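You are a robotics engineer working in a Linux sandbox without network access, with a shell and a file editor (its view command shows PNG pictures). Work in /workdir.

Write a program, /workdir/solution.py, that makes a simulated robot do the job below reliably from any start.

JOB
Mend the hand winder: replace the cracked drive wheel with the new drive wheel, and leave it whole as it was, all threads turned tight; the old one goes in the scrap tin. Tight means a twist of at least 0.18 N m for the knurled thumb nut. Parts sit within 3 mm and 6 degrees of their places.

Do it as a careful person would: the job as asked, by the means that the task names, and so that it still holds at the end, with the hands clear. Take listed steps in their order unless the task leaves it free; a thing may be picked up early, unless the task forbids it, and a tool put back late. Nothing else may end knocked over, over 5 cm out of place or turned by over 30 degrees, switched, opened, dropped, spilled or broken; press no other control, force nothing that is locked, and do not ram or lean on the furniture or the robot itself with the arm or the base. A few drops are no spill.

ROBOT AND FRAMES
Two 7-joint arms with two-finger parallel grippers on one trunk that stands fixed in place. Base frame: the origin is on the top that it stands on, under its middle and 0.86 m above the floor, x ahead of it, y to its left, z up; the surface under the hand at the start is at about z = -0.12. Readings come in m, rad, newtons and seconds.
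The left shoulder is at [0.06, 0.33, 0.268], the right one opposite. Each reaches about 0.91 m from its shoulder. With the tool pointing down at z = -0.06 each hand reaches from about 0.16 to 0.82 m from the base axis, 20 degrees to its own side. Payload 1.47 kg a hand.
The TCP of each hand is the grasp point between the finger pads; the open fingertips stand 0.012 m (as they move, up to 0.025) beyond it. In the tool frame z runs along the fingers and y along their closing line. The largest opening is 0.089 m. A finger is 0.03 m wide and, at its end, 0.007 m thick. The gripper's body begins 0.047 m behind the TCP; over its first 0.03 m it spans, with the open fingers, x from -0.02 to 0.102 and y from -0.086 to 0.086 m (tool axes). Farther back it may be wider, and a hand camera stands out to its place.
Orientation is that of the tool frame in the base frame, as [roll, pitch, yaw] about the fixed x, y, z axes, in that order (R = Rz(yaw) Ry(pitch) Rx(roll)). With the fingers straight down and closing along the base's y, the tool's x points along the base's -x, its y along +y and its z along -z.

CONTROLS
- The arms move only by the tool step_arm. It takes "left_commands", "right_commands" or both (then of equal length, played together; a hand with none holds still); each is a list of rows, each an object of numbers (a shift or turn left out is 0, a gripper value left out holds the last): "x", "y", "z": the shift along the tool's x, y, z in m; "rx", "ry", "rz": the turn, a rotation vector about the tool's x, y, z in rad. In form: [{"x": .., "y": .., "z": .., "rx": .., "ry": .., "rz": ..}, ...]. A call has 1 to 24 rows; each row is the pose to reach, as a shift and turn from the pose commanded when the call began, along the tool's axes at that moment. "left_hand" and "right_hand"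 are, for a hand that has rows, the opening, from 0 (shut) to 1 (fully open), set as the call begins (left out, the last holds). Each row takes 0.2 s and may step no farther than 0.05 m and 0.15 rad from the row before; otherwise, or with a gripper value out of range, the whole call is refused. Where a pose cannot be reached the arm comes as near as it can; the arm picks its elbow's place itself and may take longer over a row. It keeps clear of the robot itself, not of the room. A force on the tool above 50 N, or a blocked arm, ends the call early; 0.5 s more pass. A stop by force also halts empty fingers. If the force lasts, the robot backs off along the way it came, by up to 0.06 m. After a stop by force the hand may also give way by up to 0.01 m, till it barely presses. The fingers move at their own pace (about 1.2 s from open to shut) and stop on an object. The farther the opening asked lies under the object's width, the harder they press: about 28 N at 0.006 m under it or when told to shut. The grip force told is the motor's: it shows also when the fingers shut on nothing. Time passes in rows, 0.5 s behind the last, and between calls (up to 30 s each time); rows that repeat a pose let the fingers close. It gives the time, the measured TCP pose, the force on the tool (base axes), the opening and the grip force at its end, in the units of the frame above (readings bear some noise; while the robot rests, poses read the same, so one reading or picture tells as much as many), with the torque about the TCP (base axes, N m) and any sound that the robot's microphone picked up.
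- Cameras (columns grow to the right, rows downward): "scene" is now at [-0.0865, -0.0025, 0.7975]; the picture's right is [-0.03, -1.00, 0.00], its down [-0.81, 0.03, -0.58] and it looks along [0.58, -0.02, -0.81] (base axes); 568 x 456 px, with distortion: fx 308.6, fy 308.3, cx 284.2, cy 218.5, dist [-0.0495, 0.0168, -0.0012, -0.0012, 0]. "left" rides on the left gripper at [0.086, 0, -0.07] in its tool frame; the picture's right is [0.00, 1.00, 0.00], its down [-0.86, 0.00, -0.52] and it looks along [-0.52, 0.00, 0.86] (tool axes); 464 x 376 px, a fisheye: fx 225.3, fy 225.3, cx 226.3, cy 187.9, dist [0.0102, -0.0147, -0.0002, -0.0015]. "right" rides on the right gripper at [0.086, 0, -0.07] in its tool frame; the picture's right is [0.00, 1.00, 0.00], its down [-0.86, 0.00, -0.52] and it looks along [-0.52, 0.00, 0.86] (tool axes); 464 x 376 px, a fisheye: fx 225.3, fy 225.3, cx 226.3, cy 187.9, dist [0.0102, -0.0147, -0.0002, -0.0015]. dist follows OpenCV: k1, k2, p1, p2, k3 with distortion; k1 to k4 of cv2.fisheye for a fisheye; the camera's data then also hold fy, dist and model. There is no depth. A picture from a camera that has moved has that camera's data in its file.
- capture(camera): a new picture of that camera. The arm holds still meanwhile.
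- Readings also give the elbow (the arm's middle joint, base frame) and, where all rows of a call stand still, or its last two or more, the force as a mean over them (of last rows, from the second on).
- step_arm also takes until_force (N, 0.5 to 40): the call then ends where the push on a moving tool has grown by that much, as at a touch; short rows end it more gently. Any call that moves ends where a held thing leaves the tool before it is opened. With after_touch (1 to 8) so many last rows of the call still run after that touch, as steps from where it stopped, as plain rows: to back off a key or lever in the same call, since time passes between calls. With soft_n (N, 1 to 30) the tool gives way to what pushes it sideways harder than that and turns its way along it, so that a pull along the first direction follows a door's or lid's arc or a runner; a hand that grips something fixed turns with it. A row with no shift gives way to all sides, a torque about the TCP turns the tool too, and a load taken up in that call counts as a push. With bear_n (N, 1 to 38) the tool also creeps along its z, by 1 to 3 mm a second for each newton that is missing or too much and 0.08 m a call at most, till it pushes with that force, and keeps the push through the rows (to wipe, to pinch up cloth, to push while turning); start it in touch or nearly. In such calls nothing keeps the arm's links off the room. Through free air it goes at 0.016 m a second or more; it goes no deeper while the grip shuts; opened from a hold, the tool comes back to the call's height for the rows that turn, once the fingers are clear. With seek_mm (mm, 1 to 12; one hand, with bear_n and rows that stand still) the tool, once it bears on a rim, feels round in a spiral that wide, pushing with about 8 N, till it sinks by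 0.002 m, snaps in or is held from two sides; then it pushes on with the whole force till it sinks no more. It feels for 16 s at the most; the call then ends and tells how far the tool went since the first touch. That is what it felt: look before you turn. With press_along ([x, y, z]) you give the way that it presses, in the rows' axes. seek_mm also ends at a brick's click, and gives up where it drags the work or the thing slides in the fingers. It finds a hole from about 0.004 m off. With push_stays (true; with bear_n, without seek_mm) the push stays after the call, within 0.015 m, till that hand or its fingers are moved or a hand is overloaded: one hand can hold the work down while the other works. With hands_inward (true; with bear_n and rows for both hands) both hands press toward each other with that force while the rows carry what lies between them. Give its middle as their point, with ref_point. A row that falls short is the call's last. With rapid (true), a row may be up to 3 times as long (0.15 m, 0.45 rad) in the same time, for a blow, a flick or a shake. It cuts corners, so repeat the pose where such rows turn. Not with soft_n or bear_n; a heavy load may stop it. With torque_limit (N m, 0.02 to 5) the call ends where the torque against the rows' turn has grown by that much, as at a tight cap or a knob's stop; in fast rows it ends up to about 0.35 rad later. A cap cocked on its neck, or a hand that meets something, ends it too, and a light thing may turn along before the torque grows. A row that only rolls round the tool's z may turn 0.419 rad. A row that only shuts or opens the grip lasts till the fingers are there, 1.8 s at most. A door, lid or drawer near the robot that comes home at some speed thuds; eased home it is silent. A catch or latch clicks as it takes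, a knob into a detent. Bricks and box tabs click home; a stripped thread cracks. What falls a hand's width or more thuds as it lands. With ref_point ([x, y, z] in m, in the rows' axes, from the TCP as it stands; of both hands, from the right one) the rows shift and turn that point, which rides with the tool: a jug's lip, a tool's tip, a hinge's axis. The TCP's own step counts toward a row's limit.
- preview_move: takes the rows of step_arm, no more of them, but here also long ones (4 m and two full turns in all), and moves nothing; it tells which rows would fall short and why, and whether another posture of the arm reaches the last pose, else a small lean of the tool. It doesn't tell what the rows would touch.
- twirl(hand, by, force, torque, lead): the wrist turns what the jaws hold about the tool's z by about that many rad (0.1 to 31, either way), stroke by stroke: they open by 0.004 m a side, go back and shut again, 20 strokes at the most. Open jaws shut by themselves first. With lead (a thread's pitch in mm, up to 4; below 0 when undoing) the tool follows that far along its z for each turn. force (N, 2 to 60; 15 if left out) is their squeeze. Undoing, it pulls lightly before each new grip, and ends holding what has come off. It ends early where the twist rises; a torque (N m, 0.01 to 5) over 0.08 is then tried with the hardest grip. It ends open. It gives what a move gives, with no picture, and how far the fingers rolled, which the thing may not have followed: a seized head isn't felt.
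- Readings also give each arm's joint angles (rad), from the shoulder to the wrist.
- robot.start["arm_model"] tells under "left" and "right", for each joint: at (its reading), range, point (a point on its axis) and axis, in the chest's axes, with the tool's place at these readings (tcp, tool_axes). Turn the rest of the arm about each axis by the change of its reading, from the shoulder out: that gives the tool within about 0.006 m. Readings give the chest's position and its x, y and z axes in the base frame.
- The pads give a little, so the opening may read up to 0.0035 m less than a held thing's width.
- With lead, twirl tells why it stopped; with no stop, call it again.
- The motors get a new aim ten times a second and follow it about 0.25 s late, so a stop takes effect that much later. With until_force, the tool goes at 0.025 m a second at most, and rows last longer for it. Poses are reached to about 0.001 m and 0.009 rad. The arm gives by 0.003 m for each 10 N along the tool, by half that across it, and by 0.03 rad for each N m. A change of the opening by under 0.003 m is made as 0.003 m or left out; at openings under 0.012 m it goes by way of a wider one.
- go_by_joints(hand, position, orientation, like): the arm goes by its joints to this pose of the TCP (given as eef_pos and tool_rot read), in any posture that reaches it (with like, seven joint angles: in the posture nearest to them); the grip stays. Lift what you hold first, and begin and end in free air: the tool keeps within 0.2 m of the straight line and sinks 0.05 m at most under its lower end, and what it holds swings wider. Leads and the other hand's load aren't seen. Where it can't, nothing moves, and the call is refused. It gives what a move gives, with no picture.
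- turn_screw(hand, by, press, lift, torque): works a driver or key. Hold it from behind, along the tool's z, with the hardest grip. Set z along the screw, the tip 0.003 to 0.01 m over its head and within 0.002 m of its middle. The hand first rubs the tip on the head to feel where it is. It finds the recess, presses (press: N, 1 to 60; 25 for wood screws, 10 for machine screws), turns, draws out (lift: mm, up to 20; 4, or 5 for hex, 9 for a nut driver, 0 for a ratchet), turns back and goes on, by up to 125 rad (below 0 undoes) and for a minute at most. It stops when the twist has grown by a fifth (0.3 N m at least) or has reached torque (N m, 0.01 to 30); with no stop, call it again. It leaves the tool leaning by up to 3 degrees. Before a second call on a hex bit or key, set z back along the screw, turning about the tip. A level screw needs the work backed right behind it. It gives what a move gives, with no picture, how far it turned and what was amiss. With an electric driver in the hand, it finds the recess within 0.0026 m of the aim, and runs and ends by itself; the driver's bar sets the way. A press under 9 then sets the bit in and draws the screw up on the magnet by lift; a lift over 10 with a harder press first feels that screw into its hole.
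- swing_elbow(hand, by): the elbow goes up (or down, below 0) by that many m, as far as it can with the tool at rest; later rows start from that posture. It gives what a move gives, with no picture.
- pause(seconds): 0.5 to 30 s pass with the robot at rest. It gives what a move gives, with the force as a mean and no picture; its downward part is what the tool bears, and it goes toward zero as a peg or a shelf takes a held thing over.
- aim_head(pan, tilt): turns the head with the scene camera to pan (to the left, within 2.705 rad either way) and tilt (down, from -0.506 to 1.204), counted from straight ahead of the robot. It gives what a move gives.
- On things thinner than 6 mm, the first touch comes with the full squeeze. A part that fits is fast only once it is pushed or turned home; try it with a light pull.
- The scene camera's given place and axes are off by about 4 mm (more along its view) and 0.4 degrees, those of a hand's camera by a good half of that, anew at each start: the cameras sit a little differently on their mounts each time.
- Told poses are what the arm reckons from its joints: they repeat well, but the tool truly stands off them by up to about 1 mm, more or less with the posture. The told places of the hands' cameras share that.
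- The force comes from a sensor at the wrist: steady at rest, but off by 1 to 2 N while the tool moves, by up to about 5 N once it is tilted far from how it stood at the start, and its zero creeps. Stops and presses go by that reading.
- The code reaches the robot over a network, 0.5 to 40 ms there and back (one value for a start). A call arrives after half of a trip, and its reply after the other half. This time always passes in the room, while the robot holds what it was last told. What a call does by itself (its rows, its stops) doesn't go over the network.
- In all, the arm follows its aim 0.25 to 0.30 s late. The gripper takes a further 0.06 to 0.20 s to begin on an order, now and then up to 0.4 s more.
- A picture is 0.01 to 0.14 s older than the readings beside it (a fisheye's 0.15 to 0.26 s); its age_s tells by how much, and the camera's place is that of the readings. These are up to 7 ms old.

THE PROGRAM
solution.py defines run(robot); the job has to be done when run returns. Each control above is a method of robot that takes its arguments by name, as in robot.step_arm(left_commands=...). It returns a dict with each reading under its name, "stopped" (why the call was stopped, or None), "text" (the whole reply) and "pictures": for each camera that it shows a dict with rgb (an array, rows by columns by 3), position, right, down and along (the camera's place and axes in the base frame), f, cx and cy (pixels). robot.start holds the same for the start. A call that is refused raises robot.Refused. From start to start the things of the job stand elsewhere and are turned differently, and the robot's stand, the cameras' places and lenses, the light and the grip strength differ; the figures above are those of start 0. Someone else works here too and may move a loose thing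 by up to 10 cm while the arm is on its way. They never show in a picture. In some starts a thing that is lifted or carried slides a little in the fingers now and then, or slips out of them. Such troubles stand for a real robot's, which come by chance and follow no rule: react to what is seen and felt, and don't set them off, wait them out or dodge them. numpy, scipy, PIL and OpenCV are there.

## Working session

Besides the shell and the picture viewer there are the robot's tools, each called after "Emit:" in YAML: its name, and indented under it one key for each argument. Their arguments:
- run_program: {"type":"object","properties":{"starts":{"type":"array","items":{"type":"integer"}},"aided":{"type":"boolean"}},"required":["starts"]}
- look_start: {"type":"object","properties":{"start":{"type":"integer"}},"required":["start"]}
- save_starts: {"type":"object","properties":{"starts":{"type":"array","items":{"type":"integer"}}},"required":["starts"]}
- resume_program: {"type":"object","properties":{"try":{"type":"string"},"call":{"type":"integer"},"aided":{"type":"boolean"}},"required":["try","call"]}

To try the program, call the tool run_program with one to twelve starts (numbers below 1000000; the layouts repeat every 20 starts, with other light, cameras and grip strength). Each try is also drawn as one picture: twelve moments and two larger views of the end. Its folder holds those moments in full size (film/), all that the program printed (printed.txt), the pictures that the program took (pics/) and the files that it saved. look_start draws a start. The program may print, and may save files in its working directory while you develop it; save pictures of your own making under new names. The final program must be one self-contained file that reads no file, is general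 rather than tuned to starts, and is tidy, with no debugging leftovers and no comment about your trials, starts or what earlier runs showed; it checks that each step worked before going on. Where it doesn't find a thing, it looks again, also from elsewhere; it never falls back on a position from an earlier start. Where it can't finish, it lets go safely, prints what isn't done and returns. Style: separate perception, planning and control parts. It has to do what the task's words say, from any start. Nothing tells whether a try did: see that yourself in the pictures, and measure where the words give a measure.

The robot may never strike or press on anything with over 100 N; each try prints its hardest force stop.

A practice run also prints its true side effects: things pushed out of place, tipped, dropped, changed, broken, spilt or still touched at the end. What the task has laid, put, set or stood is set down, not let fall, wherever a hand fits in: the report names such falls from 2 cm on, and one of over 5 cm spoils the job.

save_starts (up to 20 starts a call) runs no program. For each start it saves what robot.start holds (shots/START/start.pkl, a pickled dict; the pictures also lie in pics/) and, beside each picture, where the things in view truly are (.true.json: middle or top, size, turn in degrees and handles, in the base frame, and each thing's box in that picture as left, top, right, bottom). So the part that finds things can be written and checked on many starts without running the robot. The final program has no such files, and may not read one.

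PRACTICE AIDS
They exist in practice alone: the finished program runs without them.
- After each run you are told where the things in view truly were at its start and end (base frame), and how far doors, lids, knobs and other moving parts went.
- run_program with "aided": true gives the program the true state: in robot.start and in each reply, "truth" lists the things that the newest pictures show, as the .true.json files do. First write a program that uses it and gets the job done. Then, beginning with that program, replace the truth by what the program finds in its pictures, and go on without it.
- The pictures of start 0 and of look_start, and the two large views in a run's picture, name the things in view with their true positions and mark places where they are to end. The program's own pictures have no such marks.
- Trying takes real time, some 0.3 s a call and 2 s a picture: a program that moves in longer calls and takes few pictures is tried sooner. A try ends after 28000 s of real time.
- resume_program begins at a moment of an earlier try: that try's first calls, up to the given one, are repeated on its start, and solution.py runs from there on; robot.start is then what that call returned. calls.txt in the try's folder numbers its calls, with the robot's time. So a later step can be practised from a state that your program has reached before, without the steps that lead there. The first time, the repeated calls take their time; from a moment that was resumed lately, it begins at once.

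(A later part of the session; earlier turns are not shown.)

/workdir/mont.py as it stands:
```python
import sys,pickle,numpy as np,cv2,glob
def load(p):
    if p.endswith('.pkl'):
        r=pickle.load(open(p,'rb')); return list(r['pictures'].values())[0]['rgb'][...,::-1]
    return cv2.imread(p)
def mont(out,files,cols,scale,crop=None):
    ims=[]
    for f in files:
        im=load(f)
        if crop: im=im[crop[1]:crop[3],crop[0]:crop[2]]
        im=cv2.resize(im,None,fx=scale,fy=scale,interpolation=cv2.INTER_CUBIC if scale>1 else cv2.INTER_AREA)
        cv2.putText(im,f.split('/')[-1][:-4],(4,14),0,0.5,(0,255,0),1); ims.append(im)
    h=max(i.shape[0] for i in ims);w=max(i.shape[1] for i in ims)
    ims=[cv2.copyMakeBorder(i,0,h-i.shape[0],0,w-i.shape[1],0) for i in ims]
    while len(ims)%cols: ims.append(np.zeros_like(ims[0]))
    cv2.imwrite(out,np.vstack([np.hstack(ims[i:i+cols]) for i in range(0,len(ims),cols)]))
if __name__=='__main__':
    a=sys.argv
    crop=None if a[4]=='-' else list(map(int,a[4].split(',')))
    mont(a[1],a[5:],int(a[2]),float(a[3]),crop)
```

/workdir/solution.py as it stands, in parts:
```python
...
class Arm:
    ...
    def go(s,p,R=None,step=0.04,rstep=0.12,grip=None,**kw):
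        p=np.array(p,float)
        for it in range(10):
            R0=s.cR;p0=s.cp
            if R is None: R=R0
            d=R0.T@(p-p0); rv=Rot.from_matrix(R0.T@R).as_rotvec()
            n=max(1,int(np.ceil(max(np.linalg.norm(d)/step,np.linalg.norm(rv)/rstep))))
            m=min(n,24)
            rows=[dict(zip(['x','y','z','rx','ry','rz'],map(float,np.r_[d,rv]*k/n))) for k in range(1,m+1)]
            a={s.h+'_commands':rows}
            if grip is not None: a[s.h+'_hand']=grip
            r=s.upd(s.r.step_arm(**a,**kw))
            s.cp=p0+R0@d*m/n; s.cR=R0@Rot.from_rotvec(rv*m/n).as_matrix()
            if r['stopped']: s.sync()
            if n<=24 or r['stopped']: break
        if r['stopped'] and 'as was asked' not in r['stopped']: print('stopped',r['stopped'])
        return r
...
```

Emit:
resume_program:
  try: "010_start2"
  call: 192
  aided: true

```text
start 2: the program ran to its end; ended at 524 s after 259 calls; force stops 0; side effects: none; picture: runs/011_start2/film.png
truly, at the start (base frame, m): large flywheel middle [0.382, 0.129, 0.05], turned -90.0 degrees; drive wheel middle [0.33, -0.121, 0.034], turned -56.0 degrees; bridge plate middle [0.382, 0.1, 0.052], turned -90.0 degrees; winding core middle [0.382, 0.072, 0.089], turned -90.0 degrees; knurled thumb nut middle [0.382, 0.19, 0.064], turned -90.0 degrees; knurled thumb nut middle [0.382, 0.01, 0.064], turned -90.0 degrees; hand crank middle [0.382, 0.129, 0.077], turned -90.0 degrees; scrap tin top [0.457, -0.15, 0.012], turned -90.0 degrees; scrap tin middle [0.457, -0.15, 0.022], turned -90.0 degrees; hand winder leaflet middle [0.642, 0.1, 0.133], turned -90.0 degrees; winder base middle [0.382, 0.1, 0.037], turned -90.0 degrees; mending board middle [0.372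, 0.1, 0.004], turned -90.0 degrees; blue napkin middle [0.464, 0.525, 0.02], its own corners [[0.387, 0.591, 0.004], [0.379, 0.444, 0.006], [0.542, 0.441, 0.004], [0.545, 0.609, 0.022]], 41% lying open; napkin tray middle [0.377, 0.525, 0.02], turned -90.0 degrees; red napkin middle [0.287, 0.522, 0.022], its own corners [[0.207, 0.609, 0.004], [0.227, 0.441, 0.021], [0.373, 0.445, 0.006], [0.367, 0.602, 0.004]], 40% lying open
truly, at the end (base frame, m): large flywheel middle [0.379, 0.13, 0.05], turned -89.0 degrees; drive wheel middle [0.38, 0.073, 0.052], turned -55.0 degrees; bridge plate middle [0.379, 0.101, 0.052], turned -88.0 degrees; winding core middle [0.38, 0.072, 0.089], turned -93.0 degrees; knurled thumb nut middle [0.271, 0.169, 0.016], turned 134.0 degrees; knurled thumb nut middle [0.271, 0.109, 0.016], turned 53.0 degrees; hand crank middle [0.486, 0.128, 0.016], turned -118.0 degrees; cracked drive wheel middle [0.459, -0.15, 0.038], turned -89.0 degrees; scrap tin top [0.457, -0.15, 0.012], turned -90.0 degrees; winder base middle [0.38, 0.101, 0.037], turned -88.0 degrees; mending board middle [0.372, 0.1, 0.004], turned -90.0 degrees; hand winder leaflet middle [0.642, 0.1, 0.133], turned -90.0 degrees; scrap tin middle [0.457, -0.15, 0.022], turned -90.0 degrees
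b nut [0.271, 0.109, 0.016] 53.0 0
      winder base [0.379, 0.101, 0.037] -88.0 0
place t=424.0 p=[0.2696, 0.1701, 0.036] rot=[3.14, -0.004, -1.573] F=[0.4, 0.2, 0.1] T=[0.01, 0.1, 0.0] gap=0.0256 gf=27.9 stop=stopped 
      hand crank [0.383, 0.128, 0.114] -90.0 0
crank 0 0 p=[0.3821, 0.1292, 0.0978] F=[0.0, 0.0, 0.3] STOP
crank 0 1 p=[0.3822, 0.1306, 0.0978] F=[0.7, 0.1, 0.3] STOP
crank 0 2 p=[0.3824, 0.1315, 0.0977] F=[0.4, 0.0, 0.2] STOP
crank 0 3 p=[0.3818, 0.1325, 0.0977] F=[0.3, 0.0, 0.2] STOP
crank 0 -2 p=[0.3815, 0.1276, 0.0976] F=[0.6, 0.0, 0.4] STOP
crank 0 -3 p=[0.382, 0.1264, 0.0977] F=[0.3, 0.3, 0.3] STOP
crank 2 0 p=[0.3845, 0.1293, 0.0974] F=[0.5, 0.2, -0.6] STOP
crank 3 0 p=[0.3849, 0.1293, 0.0977] F=[0.3, 0.1, 0.4] STOP
crank -2 0 p=[0.3788, 0.13, 0.094] F=[-1.7, 0.3, -0.3] STOP
crank -3 0 p=[0.3789, 0.1292, 0.0945] F=[-0.2, 0.2, 0.1] STOP
      hand crank [0.381, 0.129, 0.099] -90.0 0
      winder base [0.38, 0.101, 0.037] -88.0 0
seat p=[0.3833, 0.129, 0.0972] F=[0.4, -0.1, 0.3] STOP left joints allow a turn about the tool's z of: [1.92, -4.189] | stopped in row 5 (left hand): the force on the tool changed by as much as was asked; the commanded pose now lies on the row's line, as far along as the tool got
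      hand crank [0.486, 0.128, 0.017] -116.0 149
      winder base [0.38, 0.101, 0.037] -88.0 0
      winding core [0.383, 0.072, 0.15] -90.0 0
core 0 0 p=[0.3816, 0.0722, 0.1277] F=[0.2, 0.2, 0.2] STOP
core 0 1 p=[0.3822, 0.0726, 0.1281] F=[0.0, 0.5, 0.7] STOP
core 0 2 p=[0.3808, 0.0738, 0.1262] F=[-0.2, 0.0, 0.0] STOP
core 0 3 p=[0.383, 0.0755, 0.129] F=[0.2, 0.5, 0.2] STOP
core 0 -2 p=[0.3825, 0.0697, 0.129] F=[0.8, 0.6, 0.0] STOP
core 0 -3 p=[0.3817, 0.0696, 0.1289] F=[0.3, 0.1, 0.2] STOP
core 2 0 p=[0.384, 0.0715, 0.1291] F=[0.6, 0.6, 0.0] STOP
core 3 0 p=[0.3855, 0.0718, 0.1291] F=[0.6, 0.1, -0.1] STOP
core -2 0 p=[0.3793, 0.0729, 0.1198] F=[0.5, 0.4, -0.7] 
core -3 0 p=[0.3791, 0.072, 0.1198] F=[0.3, 0.5, -0.4] 
      winding core [0.38, 0.071, 0.118] -90.0 2
      winder base [0.38, 0.101, 0.037] -88.0 0
seat p=[0.3816, 0.0708, 0.1249] F=[0.0, -0.1, -0.2] STOP left joints allow a turn about the tool's z of: [2.094, -4.014] | stopped in row 6 (left hand): the force on the tool changed by as much as was asked; the commanded pose now lies on the row's line, as far along as the tool got
      winding core [0.38, 0.072, 0.089] -93.0 0
      hand crank [0.486, 0.128, 0.016] -118.0 149
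      winder base [0.38, 0.101, 0.037] -88.0 0
```

```bash
cd /workdir; R=$(ls -d runs/* | tail -1); cat $R/printed.txt | cut -c1-200
```

```text
drive 0 0 p=[0.381, 0.071, 0.0879] F=[0.7, 0.4, -1.0] 
drive 0 1 p=[0.381, 0.072, 0.0883] F=[0.8, -0.4, -0.5] 
drive 0 2 p=[0.3814, 0.0732, 0.0988] F=[0.8, -0.9, -0.9] STOP
drive 0 3 p=[0.3802, 0.0753, 0.102] F=[1.2, -0.7, -0.6] STOP
drive 0 -2 p=[0.3816, 0.0698, 0.0999] F=[0.3, -0.2, -0.9] STOP
drive 0 -3 p=[0.3806, 0.0678, 0.1021] F=[-0.4, 0.2, 0.8] STOP
drive 2 0 p=[0.3826, 0.0715, 0.0987] F=[-0.2, 0.1, -0.5] STOP
drive 3 0 p=[0.3843, 0.0718, 0.1009] F=[0.0, 0.2, -0.8] STOP
drive -2 0 p=[0.3801, 0.0717, 0.0939] F=[3.5, -0.9, -2.3] STOP
drive -3 0 p=[0.3769, 0.071, 0.102] F=[-0.2, 0.4, 0.7] STOP
      drive wheel [0.378, 0.071, 0.085] -56.0 0
      cracked drive wheel [0.459, -0.15, 0.038] -89.0 0
      winder base [0.383, 0.1, 0.037] -90.0 0
seat p=[0.3809, 0.072, 0.0753] F=[-0.1, 0.2, 1.0] STOP
      drive wheel [0.383, 0.072, 0.052] -56.0 0
      cracked drive wheel [0.459, -0.15, 0.038] -89.0 0
      winder base [0.383, 0.1, 0.037] -90.0 0
      bridge plate [0.384, 0.099, 0.099] -90.0 0
plate 0 0 p=[0.382, 0.1009, 0.0897] F=[-0.1, 0.0, -1.7] STOP
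plate 0 1 p=[0.382, 0.1012, 0.09] F=[-0.1, -0.1, -1.8] STOP
plate 0 2 p=[0.382, 0.1023, 0.09] F=[0.0, -0.6, -1.9] STOP
plate 0 3 p=[0.3823, 0.1029, 0.0958] F=[-0.2, -2.6, -1.8] STOP
plate 0 -2 p=[0.3826, 0.099, 0.1012] F=[0.1, 0.0, -0.8] STOP
plate 0 -3 p=[0.3823, 0.0986, 0.1021] F=[0.4, 0.2, -1.9] STOP
plate 2 0 p=[0.3832, 0.0996, 0.1033] F=[0.2, -0.2, -1.6] STOP
plate 3 0 p=[0.3857, 0.1004, 0.103] F=[0.2, 0.4, -0.2] STOP
plate -2 0 p=[0.3799, 0.1012, 0.0735] F=[0.9, 0.2, -1.9] STOP
plate -3 0 p=[0.3796, 0.1003, 0.09] F=[3.0, 0.1, -1.9] STOP
      bridge plate [0.38, 0.099, 0.085] -90.0 0
      winder base [0.383, 0.1, 0.037] -90.0 0
seat p=[0.381, 0.1003, 0.0732] F=[0.2, 0.0, -1.2] STOP
      bridge plate [0.383, 0.1, 0.052] -90.0 0
      winder base [0.383, 0.1, 0.037] -90.0 0
      knurled thumb nut [0.383, 0.19, 0.091] 135.0 1
      knurled thumb nut [0.271, 0.109, 0.016] 53.0 0
nut 0 0 p=[0.3822, 0.1903, 0.0925] F=[0.2, 0.1, 0.3] STOP
nut 0 1 p=[0.3819, 0.1908, 0.0923] F=[-0.4, -0.3, 0.3] STOP
nut 0 2 p=[0.382, 0.1918, 0.0927] F=[0.3, -0.2, 0.6] STOP
nut 0 3 p=[0.3822, 0.1933, 0.0926] F=[0.2, 0.2, 0.6] STOP
nut 0 -2 p=[0.3817, 0.188, 0.0926] F=[0.2, 0.0, 0.3] STOP
nut 0 -3 p=[0.3819, 0.1869, 0.0926] F=[0.3, -0.2, 0.3] STOP
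nut 2 0 p=[0.3838, 0.1895, 0.0927] F=[0.4, 0.2, 0.1] STOP
nut 3 0 p=[0.3857, 0.19, 0.0926] F=[0.4, 0.3, 0.5] STOP
nut -2 0 p=[0.3801, 0.1905, 0.0895] F=[1.2, 0.2, 0.8] STOP
nut -3 0 p=[0.3788, 0.1895, 0.0927] F=[0.1, 0.1, 1.0] STOP
      knurled thumb nut [0.38, 0.189, 0.08] 134.0 0
      knurled thumb nut [0.271, 0.109, 0.016] 53.0 0
      winder base [0.379, 0.101, 0.037] -88.0 0
place t=424.0 p=[0.2696, 0.1701, 0.036] rot=[3.14, -0.004, -1.573] F=[0.4, 0.2, 0.1] T=[0.01, 0.1, 0.0] gap=0.0256 gf=27.9 stop=stopped 
      hand crank [0.383, 0.128, 0.114] -90.0 0
crank 0 0 p=[0.3821, 0.1292, 0.0978] F=[0.0, 0.0, 0.3] STOP
crank 0 1 p=[0.3822, 0.1306, 0.0978] F=[0.7, 0.1, 0.3] STOP
crank 0 2 p=[0.3824, 0.1315, 0.0977] F=[0.4, 0.0, 0.2] STOP
crank 0 3 p=[0.3818, 0.1325, 0.0977] F=[0.3, 0.0, 0.2] STOP
crank 0 -2 p=[0.3815, 0.1276, 0.0976] F=[0.6, 0.0, 0.4] STOP
crank 0 -3 p=[0.382, 0.1264, 0.0977] F=[0.3, 0.3, 0.3] STOP
crank 2 0 p=[0.3845, 0.1293, 0.0974] F=[0.5, 0.2, -0.6] STOP
crank 3 0 p=[0.3849, 0.1293, 0.0977] F=[0.3, 0.1, 0.4] STOP
crank -2 0 p=[0.3788, 0.13, 0.094] F=[-1.7, 0.3, -0.3] STOP
crank -3 0 p=[0.3789, 0.1292, 0.0945] F=[-0.2, 0.2, 0.1] STOP
      hand crank [0.381, 0.129, 0.099] -90.0 0
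      winder base [0.38, 0.101, 0.037] -88.0 0
seat p=[0.3833, 0.129, 0.0972] F=[0.4, -0.1, 0.3] STOP left joints allow a turn about the tool's z of: [1.92, -4.189] | stopped in row 5 (left hand): the force on the tool changed by as much as was as
      hand crank [0.486, 0.128, 0.017] -116.0 149
      winder base [0.38, 0.101, 0.037] -88.0 0
      winding core [0.383, 0.072, 0.15] -90.0 0
core 0 0 p=[0.3816, 0.0722, 0.1277] F=[0.2, 0.2, 0.2] STOP
core 0 1 p=[0.3822, 0.0726, 0.1281] F=[0.0, 0.5, 0.7] STOP
core 0 2 p=[0.3808, 0.0738, 0.1262] F=[-0.2, 0.0, 0.0] STOP
core 0 3 p=[0.383, 0.0755, 0.129] F=[0.2, 0.5, 0.2] STOP
core 0 -2 p=[0.3825, 0.0697, 0.129] F=[0.8, 0.6, 0.0] STOP
core 0 -3 p=[0.3817, 0.0696, 0.1289] F=[0.3, 0.1, 0.2] STOP
core 2 0 p=[0.384, 0.0715, 0.1291] F=[0.6, 0.6, 0.0] STOP
core 3 0 p=[0.3855, 0.0718, 0.1291] F=[0.6, 0.1, -0.1] STOP
core -2 0 p=[0.3793, 0.0729, 0.1198] F=[0.5, 0.4, -0.7] 
core -3 0 p=[0.3791, 0.072, 0.1198] F=[0.3, 0.5, -0.4] 
      winding core [0.38, 0.071, 0.118] -90.0 2
      winder base [0.38, 0.101, 0.037] -88.0 0
seat p=[0.3816, 0.0708, 0.1249] F=[0.0, -0.1, -0.2] STOP left joints allow a turn about the tool's z of: [2.094, -4.014] | stopped in row 6 (left hand): the force on the tool changed by as much as was
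      winding core [0.38, 0.072, 0.089] -93.0 0
      hand crank [0.486, 0.128, 0.016] -118.0 149
      winder base [0.38, 0.101, 0.037] -88.0 0
```

```bash
cd /workdir; ls; ls runs; ls runs/011_start2; python3 - <<'E'
import pickle
r=pickle.load(open('runs/011_start2/a2.pkl','rb'))
print({k:(v if k not in('pictures','truth','text','arm_model') else '..') for k,v in r.items()})
print({k:v for k,v in r['pictures']['left'].items() if k!='rgb'})
E
```

```text
exp1.py
exp2.py
exp3.py
exp4.py
exp5.py
exp6.py
exp7.py
exp8.py
explib.py
mont.py
pics
runs
shots
solution.py
start0
summ.py
summ.txt
v
002_start2
003_start2
004_start2
005_start2
006_start2
007_start2
008_start2
009_start2
010_start2
011_start2
a0.pkl
a1.pkl
a10.pkl
a11.pkl
a2.pkl
a3.pkl
a4.pkl
a5.pkl
a6.pkl
a7.pkl
a8.pkl
a9.pkl
calls.txt
film
film.png
pics
printed.txt
solution.py
{'stopped': None, 'text': '..', 'time': 332.9, 'left_eef_pos': [0.3827, 0.1002, 0.1203], 'left_tool_rot': [3.14, 0.003, -1.571], 'left_contact_force': [0.8, 0.0, -1.7], 'left_wrist_torque': [0.0, 0.11, 0.0], 'left_finger_gap': 0.044, 'left_grip_force': 27.8, 'left_joint angles': [-0.115, -0.101, 0.735, 2.463, 0.094, 0.761, -1.023], 'left_elbow': [0.0731, 0.296, 0.563], 'right_eef_pos': [0.2997, -0.3497, 0.3004], 'right_tool_rot': [-3.14, 0.0, -3.136], 'right_contact_force': [-0.1, -0.5, -0.2], 'right_wrist_torque': [0.08, -0.01, -0.03], 'right_finger_gap': 0.0888, 'right_grip_force': 0.0, 'right_joint angles': [1.157, -1.244, -0.635, 2.442, -0.62, 1.82, -2.396], 'right_elbow': [-0.0179, -0.5841, 0.402], "left joints allow a turn about the tool's z of": [1.92, -4.712], 'chest position': [-0.0001, 0.0, 0.268], 'chest axes': [[1.0, 0.0, 0.0], [0.0, 1.0, 0.0], [0.0, 0.0, 1.0]], 'head pan, tilt': [-0.023, 1.009], 'truth': '..', 'pictures': '..',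 'arm_model': '..', 'stopped in row 4 (left hand)': "the force on the tool changed by as much as was asked; the commanded pose now lies on the row's line, as far along as the tool got", 'stopped in row 3 (left hand)': "the force on the tool changed by as much as was asked; the commanded pose now lies on the row's line, as far along as the tool got", 'stopped in row 5 (left hand)': "the force on the tool changed by as much as was asked; the commanded pose now lies on the row's line, as far along as the tool got", 'taken': '', 'stopped in row 9 (left hand)': "the force on the tool changed by as much as was asked; the commanded pose now lies on the row's line, as far along as the tool got", 'left_mean force': [-0.14, -0.23, 0.62], 'right_mean force': [-0.06, -0.46, -0.15]}
{'position': array([0.3832, 0.0144, 0.1905]), 'right': array([-1.    , -0.001 ,  0.0028]), 'down': array([6.000e-04, 8.537e-01, 5.209e-01]), 'along': array([-0.0029,  0.5209, -0.8537]), 'f': 225.3, 'cx': 226.3, 'cy': 187.9, 'fy': 225.3, 'dist': array([ 0.0102, -0.0147, -0.0002, -0.0015]), 'model': 'fisheye', 'age_s': 0.207}
```

```bash
cd /workdir; R=runs/011_start2; python3 mont.py v/a.png 4 1.2 70,20,390,330 $R/a{0,1,2,3,4,5,6,7,8,9,10,11}.pkl
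```

```text
(no output)
```

View /workdir/v/a.png

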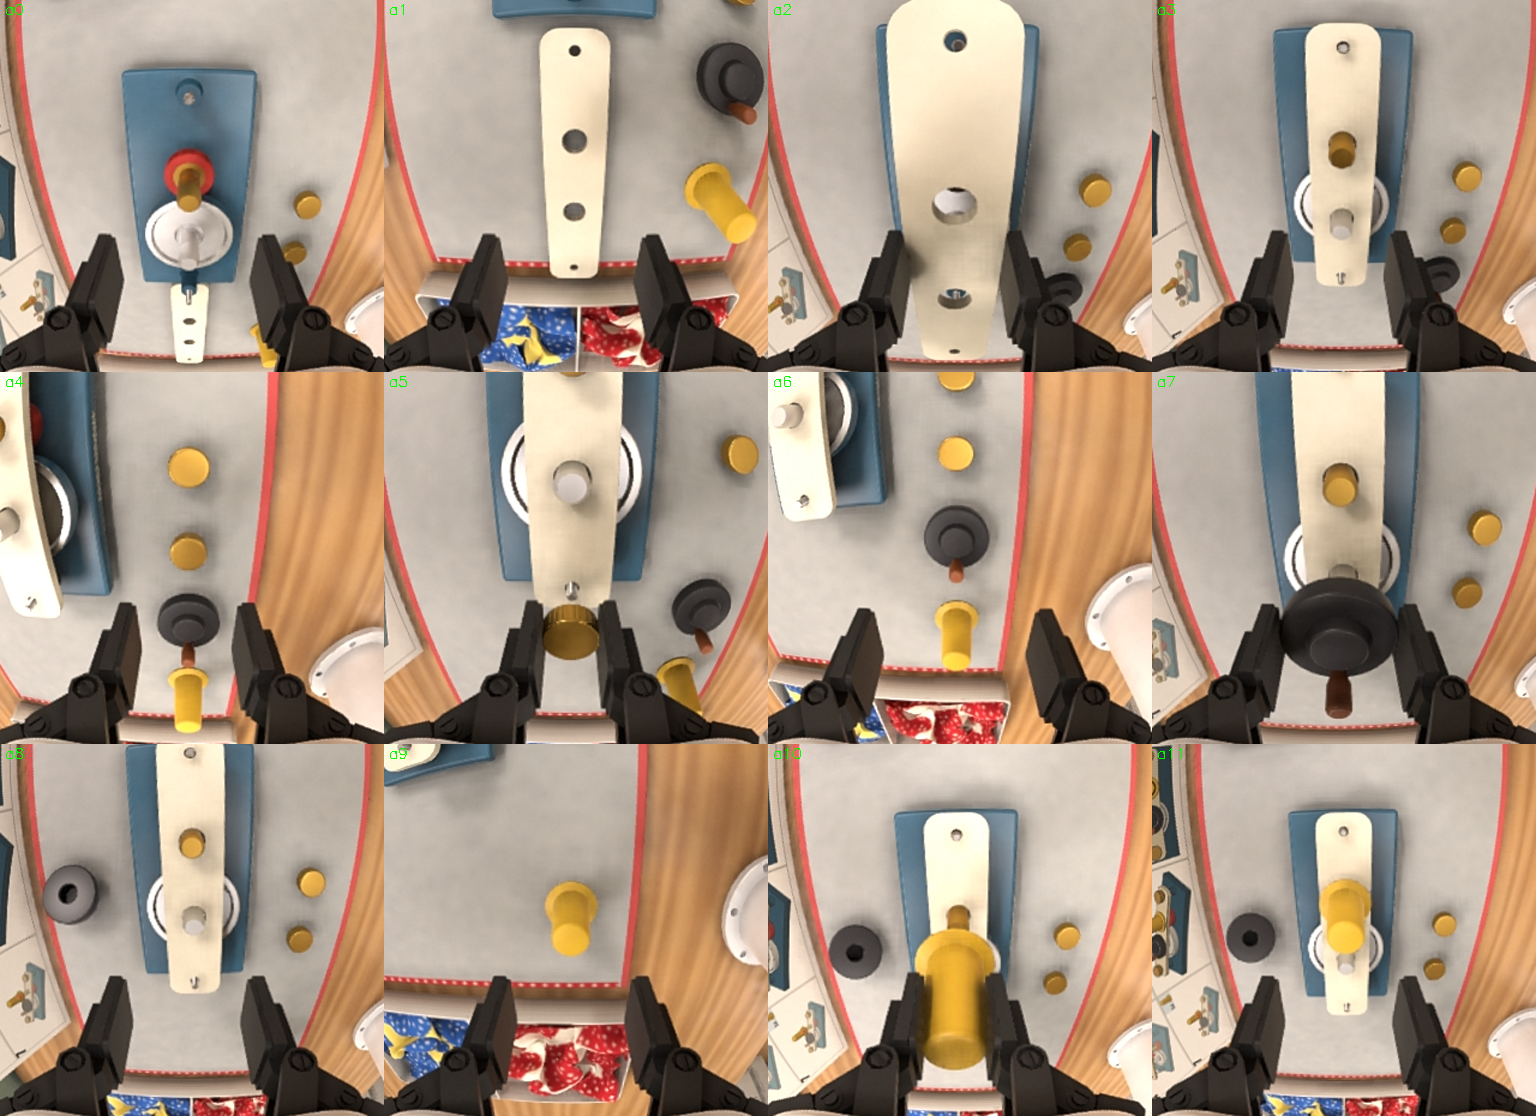

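```bash
mkdir -p /workdir/src; cd /workdir; cat > src/dc.py <<'E'
import numpy as np, pickle
from scipy.spatial.transform import Rotation as Rot
def rz(a): return Rot.from_euler('z',a).as_matrix()
def ry(a): return Rot.from_euler('y',a).as_matrix()
def wrap(a): return (a+np.pi)%(2*np.pi)-np.pi
FLIP=np.diag([1.,-1,-1])
def down(yaw,pitch=0): return rz(yaw)@FLIP@ry(pitch)
LOG=[]
class Arm:
    def __init__(s,robot,hand,st):
        s.r=robot;s.h=hand;s.st=st; s.sync()
        m=robot.start['arm_model'][hand]
        s.sh=np.array(m['point'][0])+robot.start['chest position']; s.sg=np.sign(m['axis'][6][2])
    def sync(s): s.cp=s.p;s.cR=s.R
    def upd(s,r): s.st.update(r); return s.st
    def g(s,k): return s.st[s.h+'_'+k]
    @property
    def p(s): return np.array(s.g('eef_pos'))
    @property
    def R(s): return Rot.from_euler('xyz',s.g('tool_rot')).as_matrix()
    @property
    def rho(s): return s.sg*s.g('joint angles')[6]
    def az(s,p): return np.arctan2(p[1]-s.sh[1],p[0]-s.sh[0])
    def play(s,poses,grip=None,**kw):
        for i in range(0,len(poses),24):
            ch=poses[i:i+24]
            rows=[dict(zip(['x','y','z','rx','ry','rz'],map(float,np.r_[s.cR.T@(p-s.cp),Rot.from_matrix(s.cR.T@R).as_rotvec()]))) for p,R in ch]
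            a={s.h+'_commands':rows}
            if grip is not None: a[s.h+'_hand']=float(min(1,grip/0.0888))
            r=s.upd(s.r.step_arm(**a,**kw))
            s.cp,s.cR=ch[-1]
            if r['stopped']:
                s.sync()
                if 'as was asked' not in r['stopped']: print('STOP',s.h,r['time'],r['stopped'])
                return r
        return r
    def line(s,p0,R0,p,R,step=0.04,turn=None):
        if turn is None: turn=0
        rv=Rot.from_matrix(R0.T@rz(-turn)@R).as_rotvec()
        n=max(1,int(np.ceil(max(np.linalg.norm(p-p0)/step,(np.linalg.norm(rv)+abs(turn))/0.14))))
        return [(p0+(p-p0)*k/n,rz(turn*k/n)@R0@Rot.from_rotvec(rv*k/n).as_matrix()) for k in range(1,n+1)]
    def go(s,p,R=None,step=0.04,hold=0,**kw):
        p=np.array(p,float); R=s.cR if R is None else R
        return s.play(s.line(s.cp,s.cR,p,R,step)+[(p,R)]*hold,**kw)
    def roll(s,a,hold=0,**kw):
        n=int(np.ceil(abs(a)/0.41))
        po=[(s.cp,s.cR@rz(a*k/n)) for k in range(1,n+1)]
        return s.play(po+po[-1:]*hold,**kw)
    def travel(s,p,R,z,**kw):
        p=np.array(p,float)
        if s.cp[2]<z-0.002: s.go([*s.cp[:2],z])
        yaw=np.arctan2(R[1,0],R[0,0]); y0=np.arctan2(s.cR[1,0],s.cR[0,0])
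        rho=wrap(yaw-s.az(p)); want=rho-s.rho+wrap(s.az(p)-s.az(s.cp)); turn=want+wrap(yaw-y0-want)
        if abs(rho-s.rho)>0.7 and abs(turn)>0.7 and s.cR[2,2]<-0.99:
            s.roll(-(rho-s.rho)); turn-=rho-s.rho*0-0 if False else 0
            y1=np.arctan2(s.cR[1,0],s.cR[0,0]); turn=wrap(yaw-y1)
        top=np.array([*p[:2],max(z,p[2])])
        return s.play(s.line(s.cp,s.cR,top,R,turn=turn)+s.line(top,R,p,R)+[(p,R)],**kw)
    def grip(s,gap): return s.play([(s.cp,s.cR)],grip=gap)
    def cap(s,name,cam=None):
        r=s.upd(s.r.capture(camera=cam or s.h)); c=cam or s.h
        LOG.append(dict(name=name,cam=c,pic=r['pictures'][c],p=s.p,R=s.R,gap=s.g('finger_gap'),truth=r.get('truth'),time=r['time'],cp=s.cp))
        for t in r.get('truth',[]):
            if 'centre' in t and 'size' in t: s.st.setdefault('T',{})[t['name']]=t
        return r
def run(robot):
    try: main(robot)
    finally: pickle.dump(LOG,open('log.pkl','wb'))
def main(robot):
    st=dict(robot.start); st['T']={t['name']:t for t in st['truth'] if 'centre' in t and 'size' in t}; T=st['T']
    L=Arm(robot,'left',st);Rr=Arm(robot,'right',st)
    W=np.array(T['winder base']['centre']); z0=T['winder base']['foot_top_z'][0]; sg=np.sign(W[1])
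    U=np.array([0,sg,0.]); V=np.array([-sg,0,0.]); O=np.array([*W[:2],z0]); Z=np.array([0,0,1.])
    A,B=(L,Rr) if sg>0 else (Rr,L)
    def rest(a,first=False):
        s=1 if a.h=='left' else -1
        a.travel([0.36,s*0.48,z0+0.36],down(-s*np.pi/2),z0+0.36 if first else z0+0.3)
    rest(L,True);rest(Rr,True)
    A.cap('scene0','scene')
    d=O-[-0.087,0,0.8]; robot.aim_head(pan=float(np.arctan2(d[1],d[0])),tilt=float(min(1.2,np.arctan2(-d[2],np.hypot(d[0],d[1])))))
    A.cap('scene1','scene')
    yaw=np.arctan2(-U[1],-U[0]); R=down(yaw)
    def calib(a,tag):
        a.travel(O+Z*0.22,R,z0+0.3); a.cap(tag+'_hi')
        a.go(O+Z*0.145,hold=1); a.cap(tag+'_0')
        r0=a.rho; done=0
        for k,rho in enumerate([-2.4,-0.8,0.8,2.4]):
            a.roll(-(rho-a.rho),hold=1); a.cap(f'{tag}_r{k}')
        a.roll(-(r0-a.rho)); a.go(O+Z*0.145,R)
    calib(A,'calA')
    core=O-U*0.0285
    A.go(core+Z*0.16,grip=0.0,hold=5); A.cap('shut'); A.go(core+Z*0.145); r=A.go(core+Z*0.13,step=0.001,until_force=2); print('touch core',A.p-O,A.g('contact_force'))
    def fine(a,p,tag):
        for k in range(3):
            e=a.p-p; print('   fine',tag,k,np.round(e*1e3,1))
            if k<2: a.go(a.cp-e*(1.0 if tag[0]=='c' else 0.6))
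    def pick(a,name,p,R,h,w,tag):
        a.travel(p+Z*(h+0.06),R,z0+0.15,grip=w+0.02); a.cap(tag+'_look')
        t=T[name]; q=np.array([*t['centre'][:2],p[2]])
        if np.linalg.norm(q-p)>0.004: print('MOVED',name,q-p,t['tilt']); p=q; a.go(p+Z*(h+0.06),hold=1); a.cap(tag+'_look2')
        a.go(p+Z*h,hold=1); fine(a,p+Z*h,tag); a.cap(tag+'_at'); a.grip(0); a.cap(tag+'_grip')
        print('gripped',tag,a.g('finger_gap'),a.g('grip_force'),a.g('contact_force')); rel(a,name)
        a.go(a.cp+Z*0.03,step=0.01); a.go([*a.cp[:2],z0+0.15]); a.cap(tag+'_up'); rel(a,name)
    def rel(a,name):
        t=T[name]; print('    rel',name,np.round(a.R.T@(np.array(t['centre'])-a.p)*1e3,1),t['yaw'],t['tilt'],a.g('finger_gap'),st['time'])
    def put(a,name,p,R,h,w,tag):
        a.travel(p+Z*(h+0.012),R,z0+0.15); a.cap(tag+'_over'); rel(a,name)
        a.go(p+Z*(h-0.006),step=0.003,until_force=3); print('put',tag,np.round(a.p-p-Z*h,4)); a.grip(w+0.02); a.go([*a.cp[:2],z0+0.15],hold=1); a.cap(tag+'_left')
    s1=O+U*0.25+V*0.03; s2=O+U*0.17+V*0.03
    A.go(core+Z*0.16,grip=0.05)
    pick(A,'winding core',core+Z*0.05,R,0.048,0.029,'core'); put(A,'winding core',s1,R,0.048,0.029,'core')
    pick(A,'hand crank',O+U*0.0285+Z*0.05,R,0.024,0.054,'krank'); put(A,'hand crank',s2,R,0.024,0.054,'krank')
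    for k,s in enumerate([1,-1]):
        A.travel(O+U*0.09*s+Z*0.12,R,z0+0.12,grip=0.04); A.cap(f'nut{k}_look'); A.go(O+U*0.09*s+Z*0.077,hold=1); A.cap(f'nut{k}_at')
    A.go(A.cp+Z*0.06)
    pick(A,'hand crank',s2,R,0.024,0.054,'krank2'); put(A,'hand crank',s2+V*0.02,R,0.024,0.054,'krank2')
    pick(A,'winding core',s1,R,0.048,0.029,'core2'); put(A,'winding core',s1+V*0.02,R,0.048,0.029,'core2')
    A.go(A.cp+Z*0.05,grip=0.09); rest(A)
    calib(B,'calB')
    tin=np.array([*T['scrap tin']['centre'][:2],z0])
    B.travel(tin+Z*0.15,R,z0+0.15); B.cap('tin')
    w=np.array([*T['drive wheel']['centre'][:2],z0]); dist=np.linalg.norm((w-B.sh)[:2]); print('wheel dist',dist)
    Rw=down(B.az(w),-0.25) if dist>0.66 else down(B.az(w))
    print('tool z',Rw[:,2])
    pick(B,'drive wheel',w,Rw,0.050,0.03,'wheel'); put(B,'drive wheel',O-U*0.19+V*0.03,Rw,0.050,0.03,'wheel')
    rest(B); A.cap('scene2','scene')
E
sed -i 's/; turn-=rho-s.rho\*0-0 if False else 0//; s/down(B.az(w),-0.25)/down(B.az(w),0.25)/' src/dc.py; cp src/dc.py solution.py; python3 -c "
exec(open('solution.py').read()); print(down(0,0.25)[:,2])"
```

```text
[ 0.24740396  0.         -0.96891242]
```

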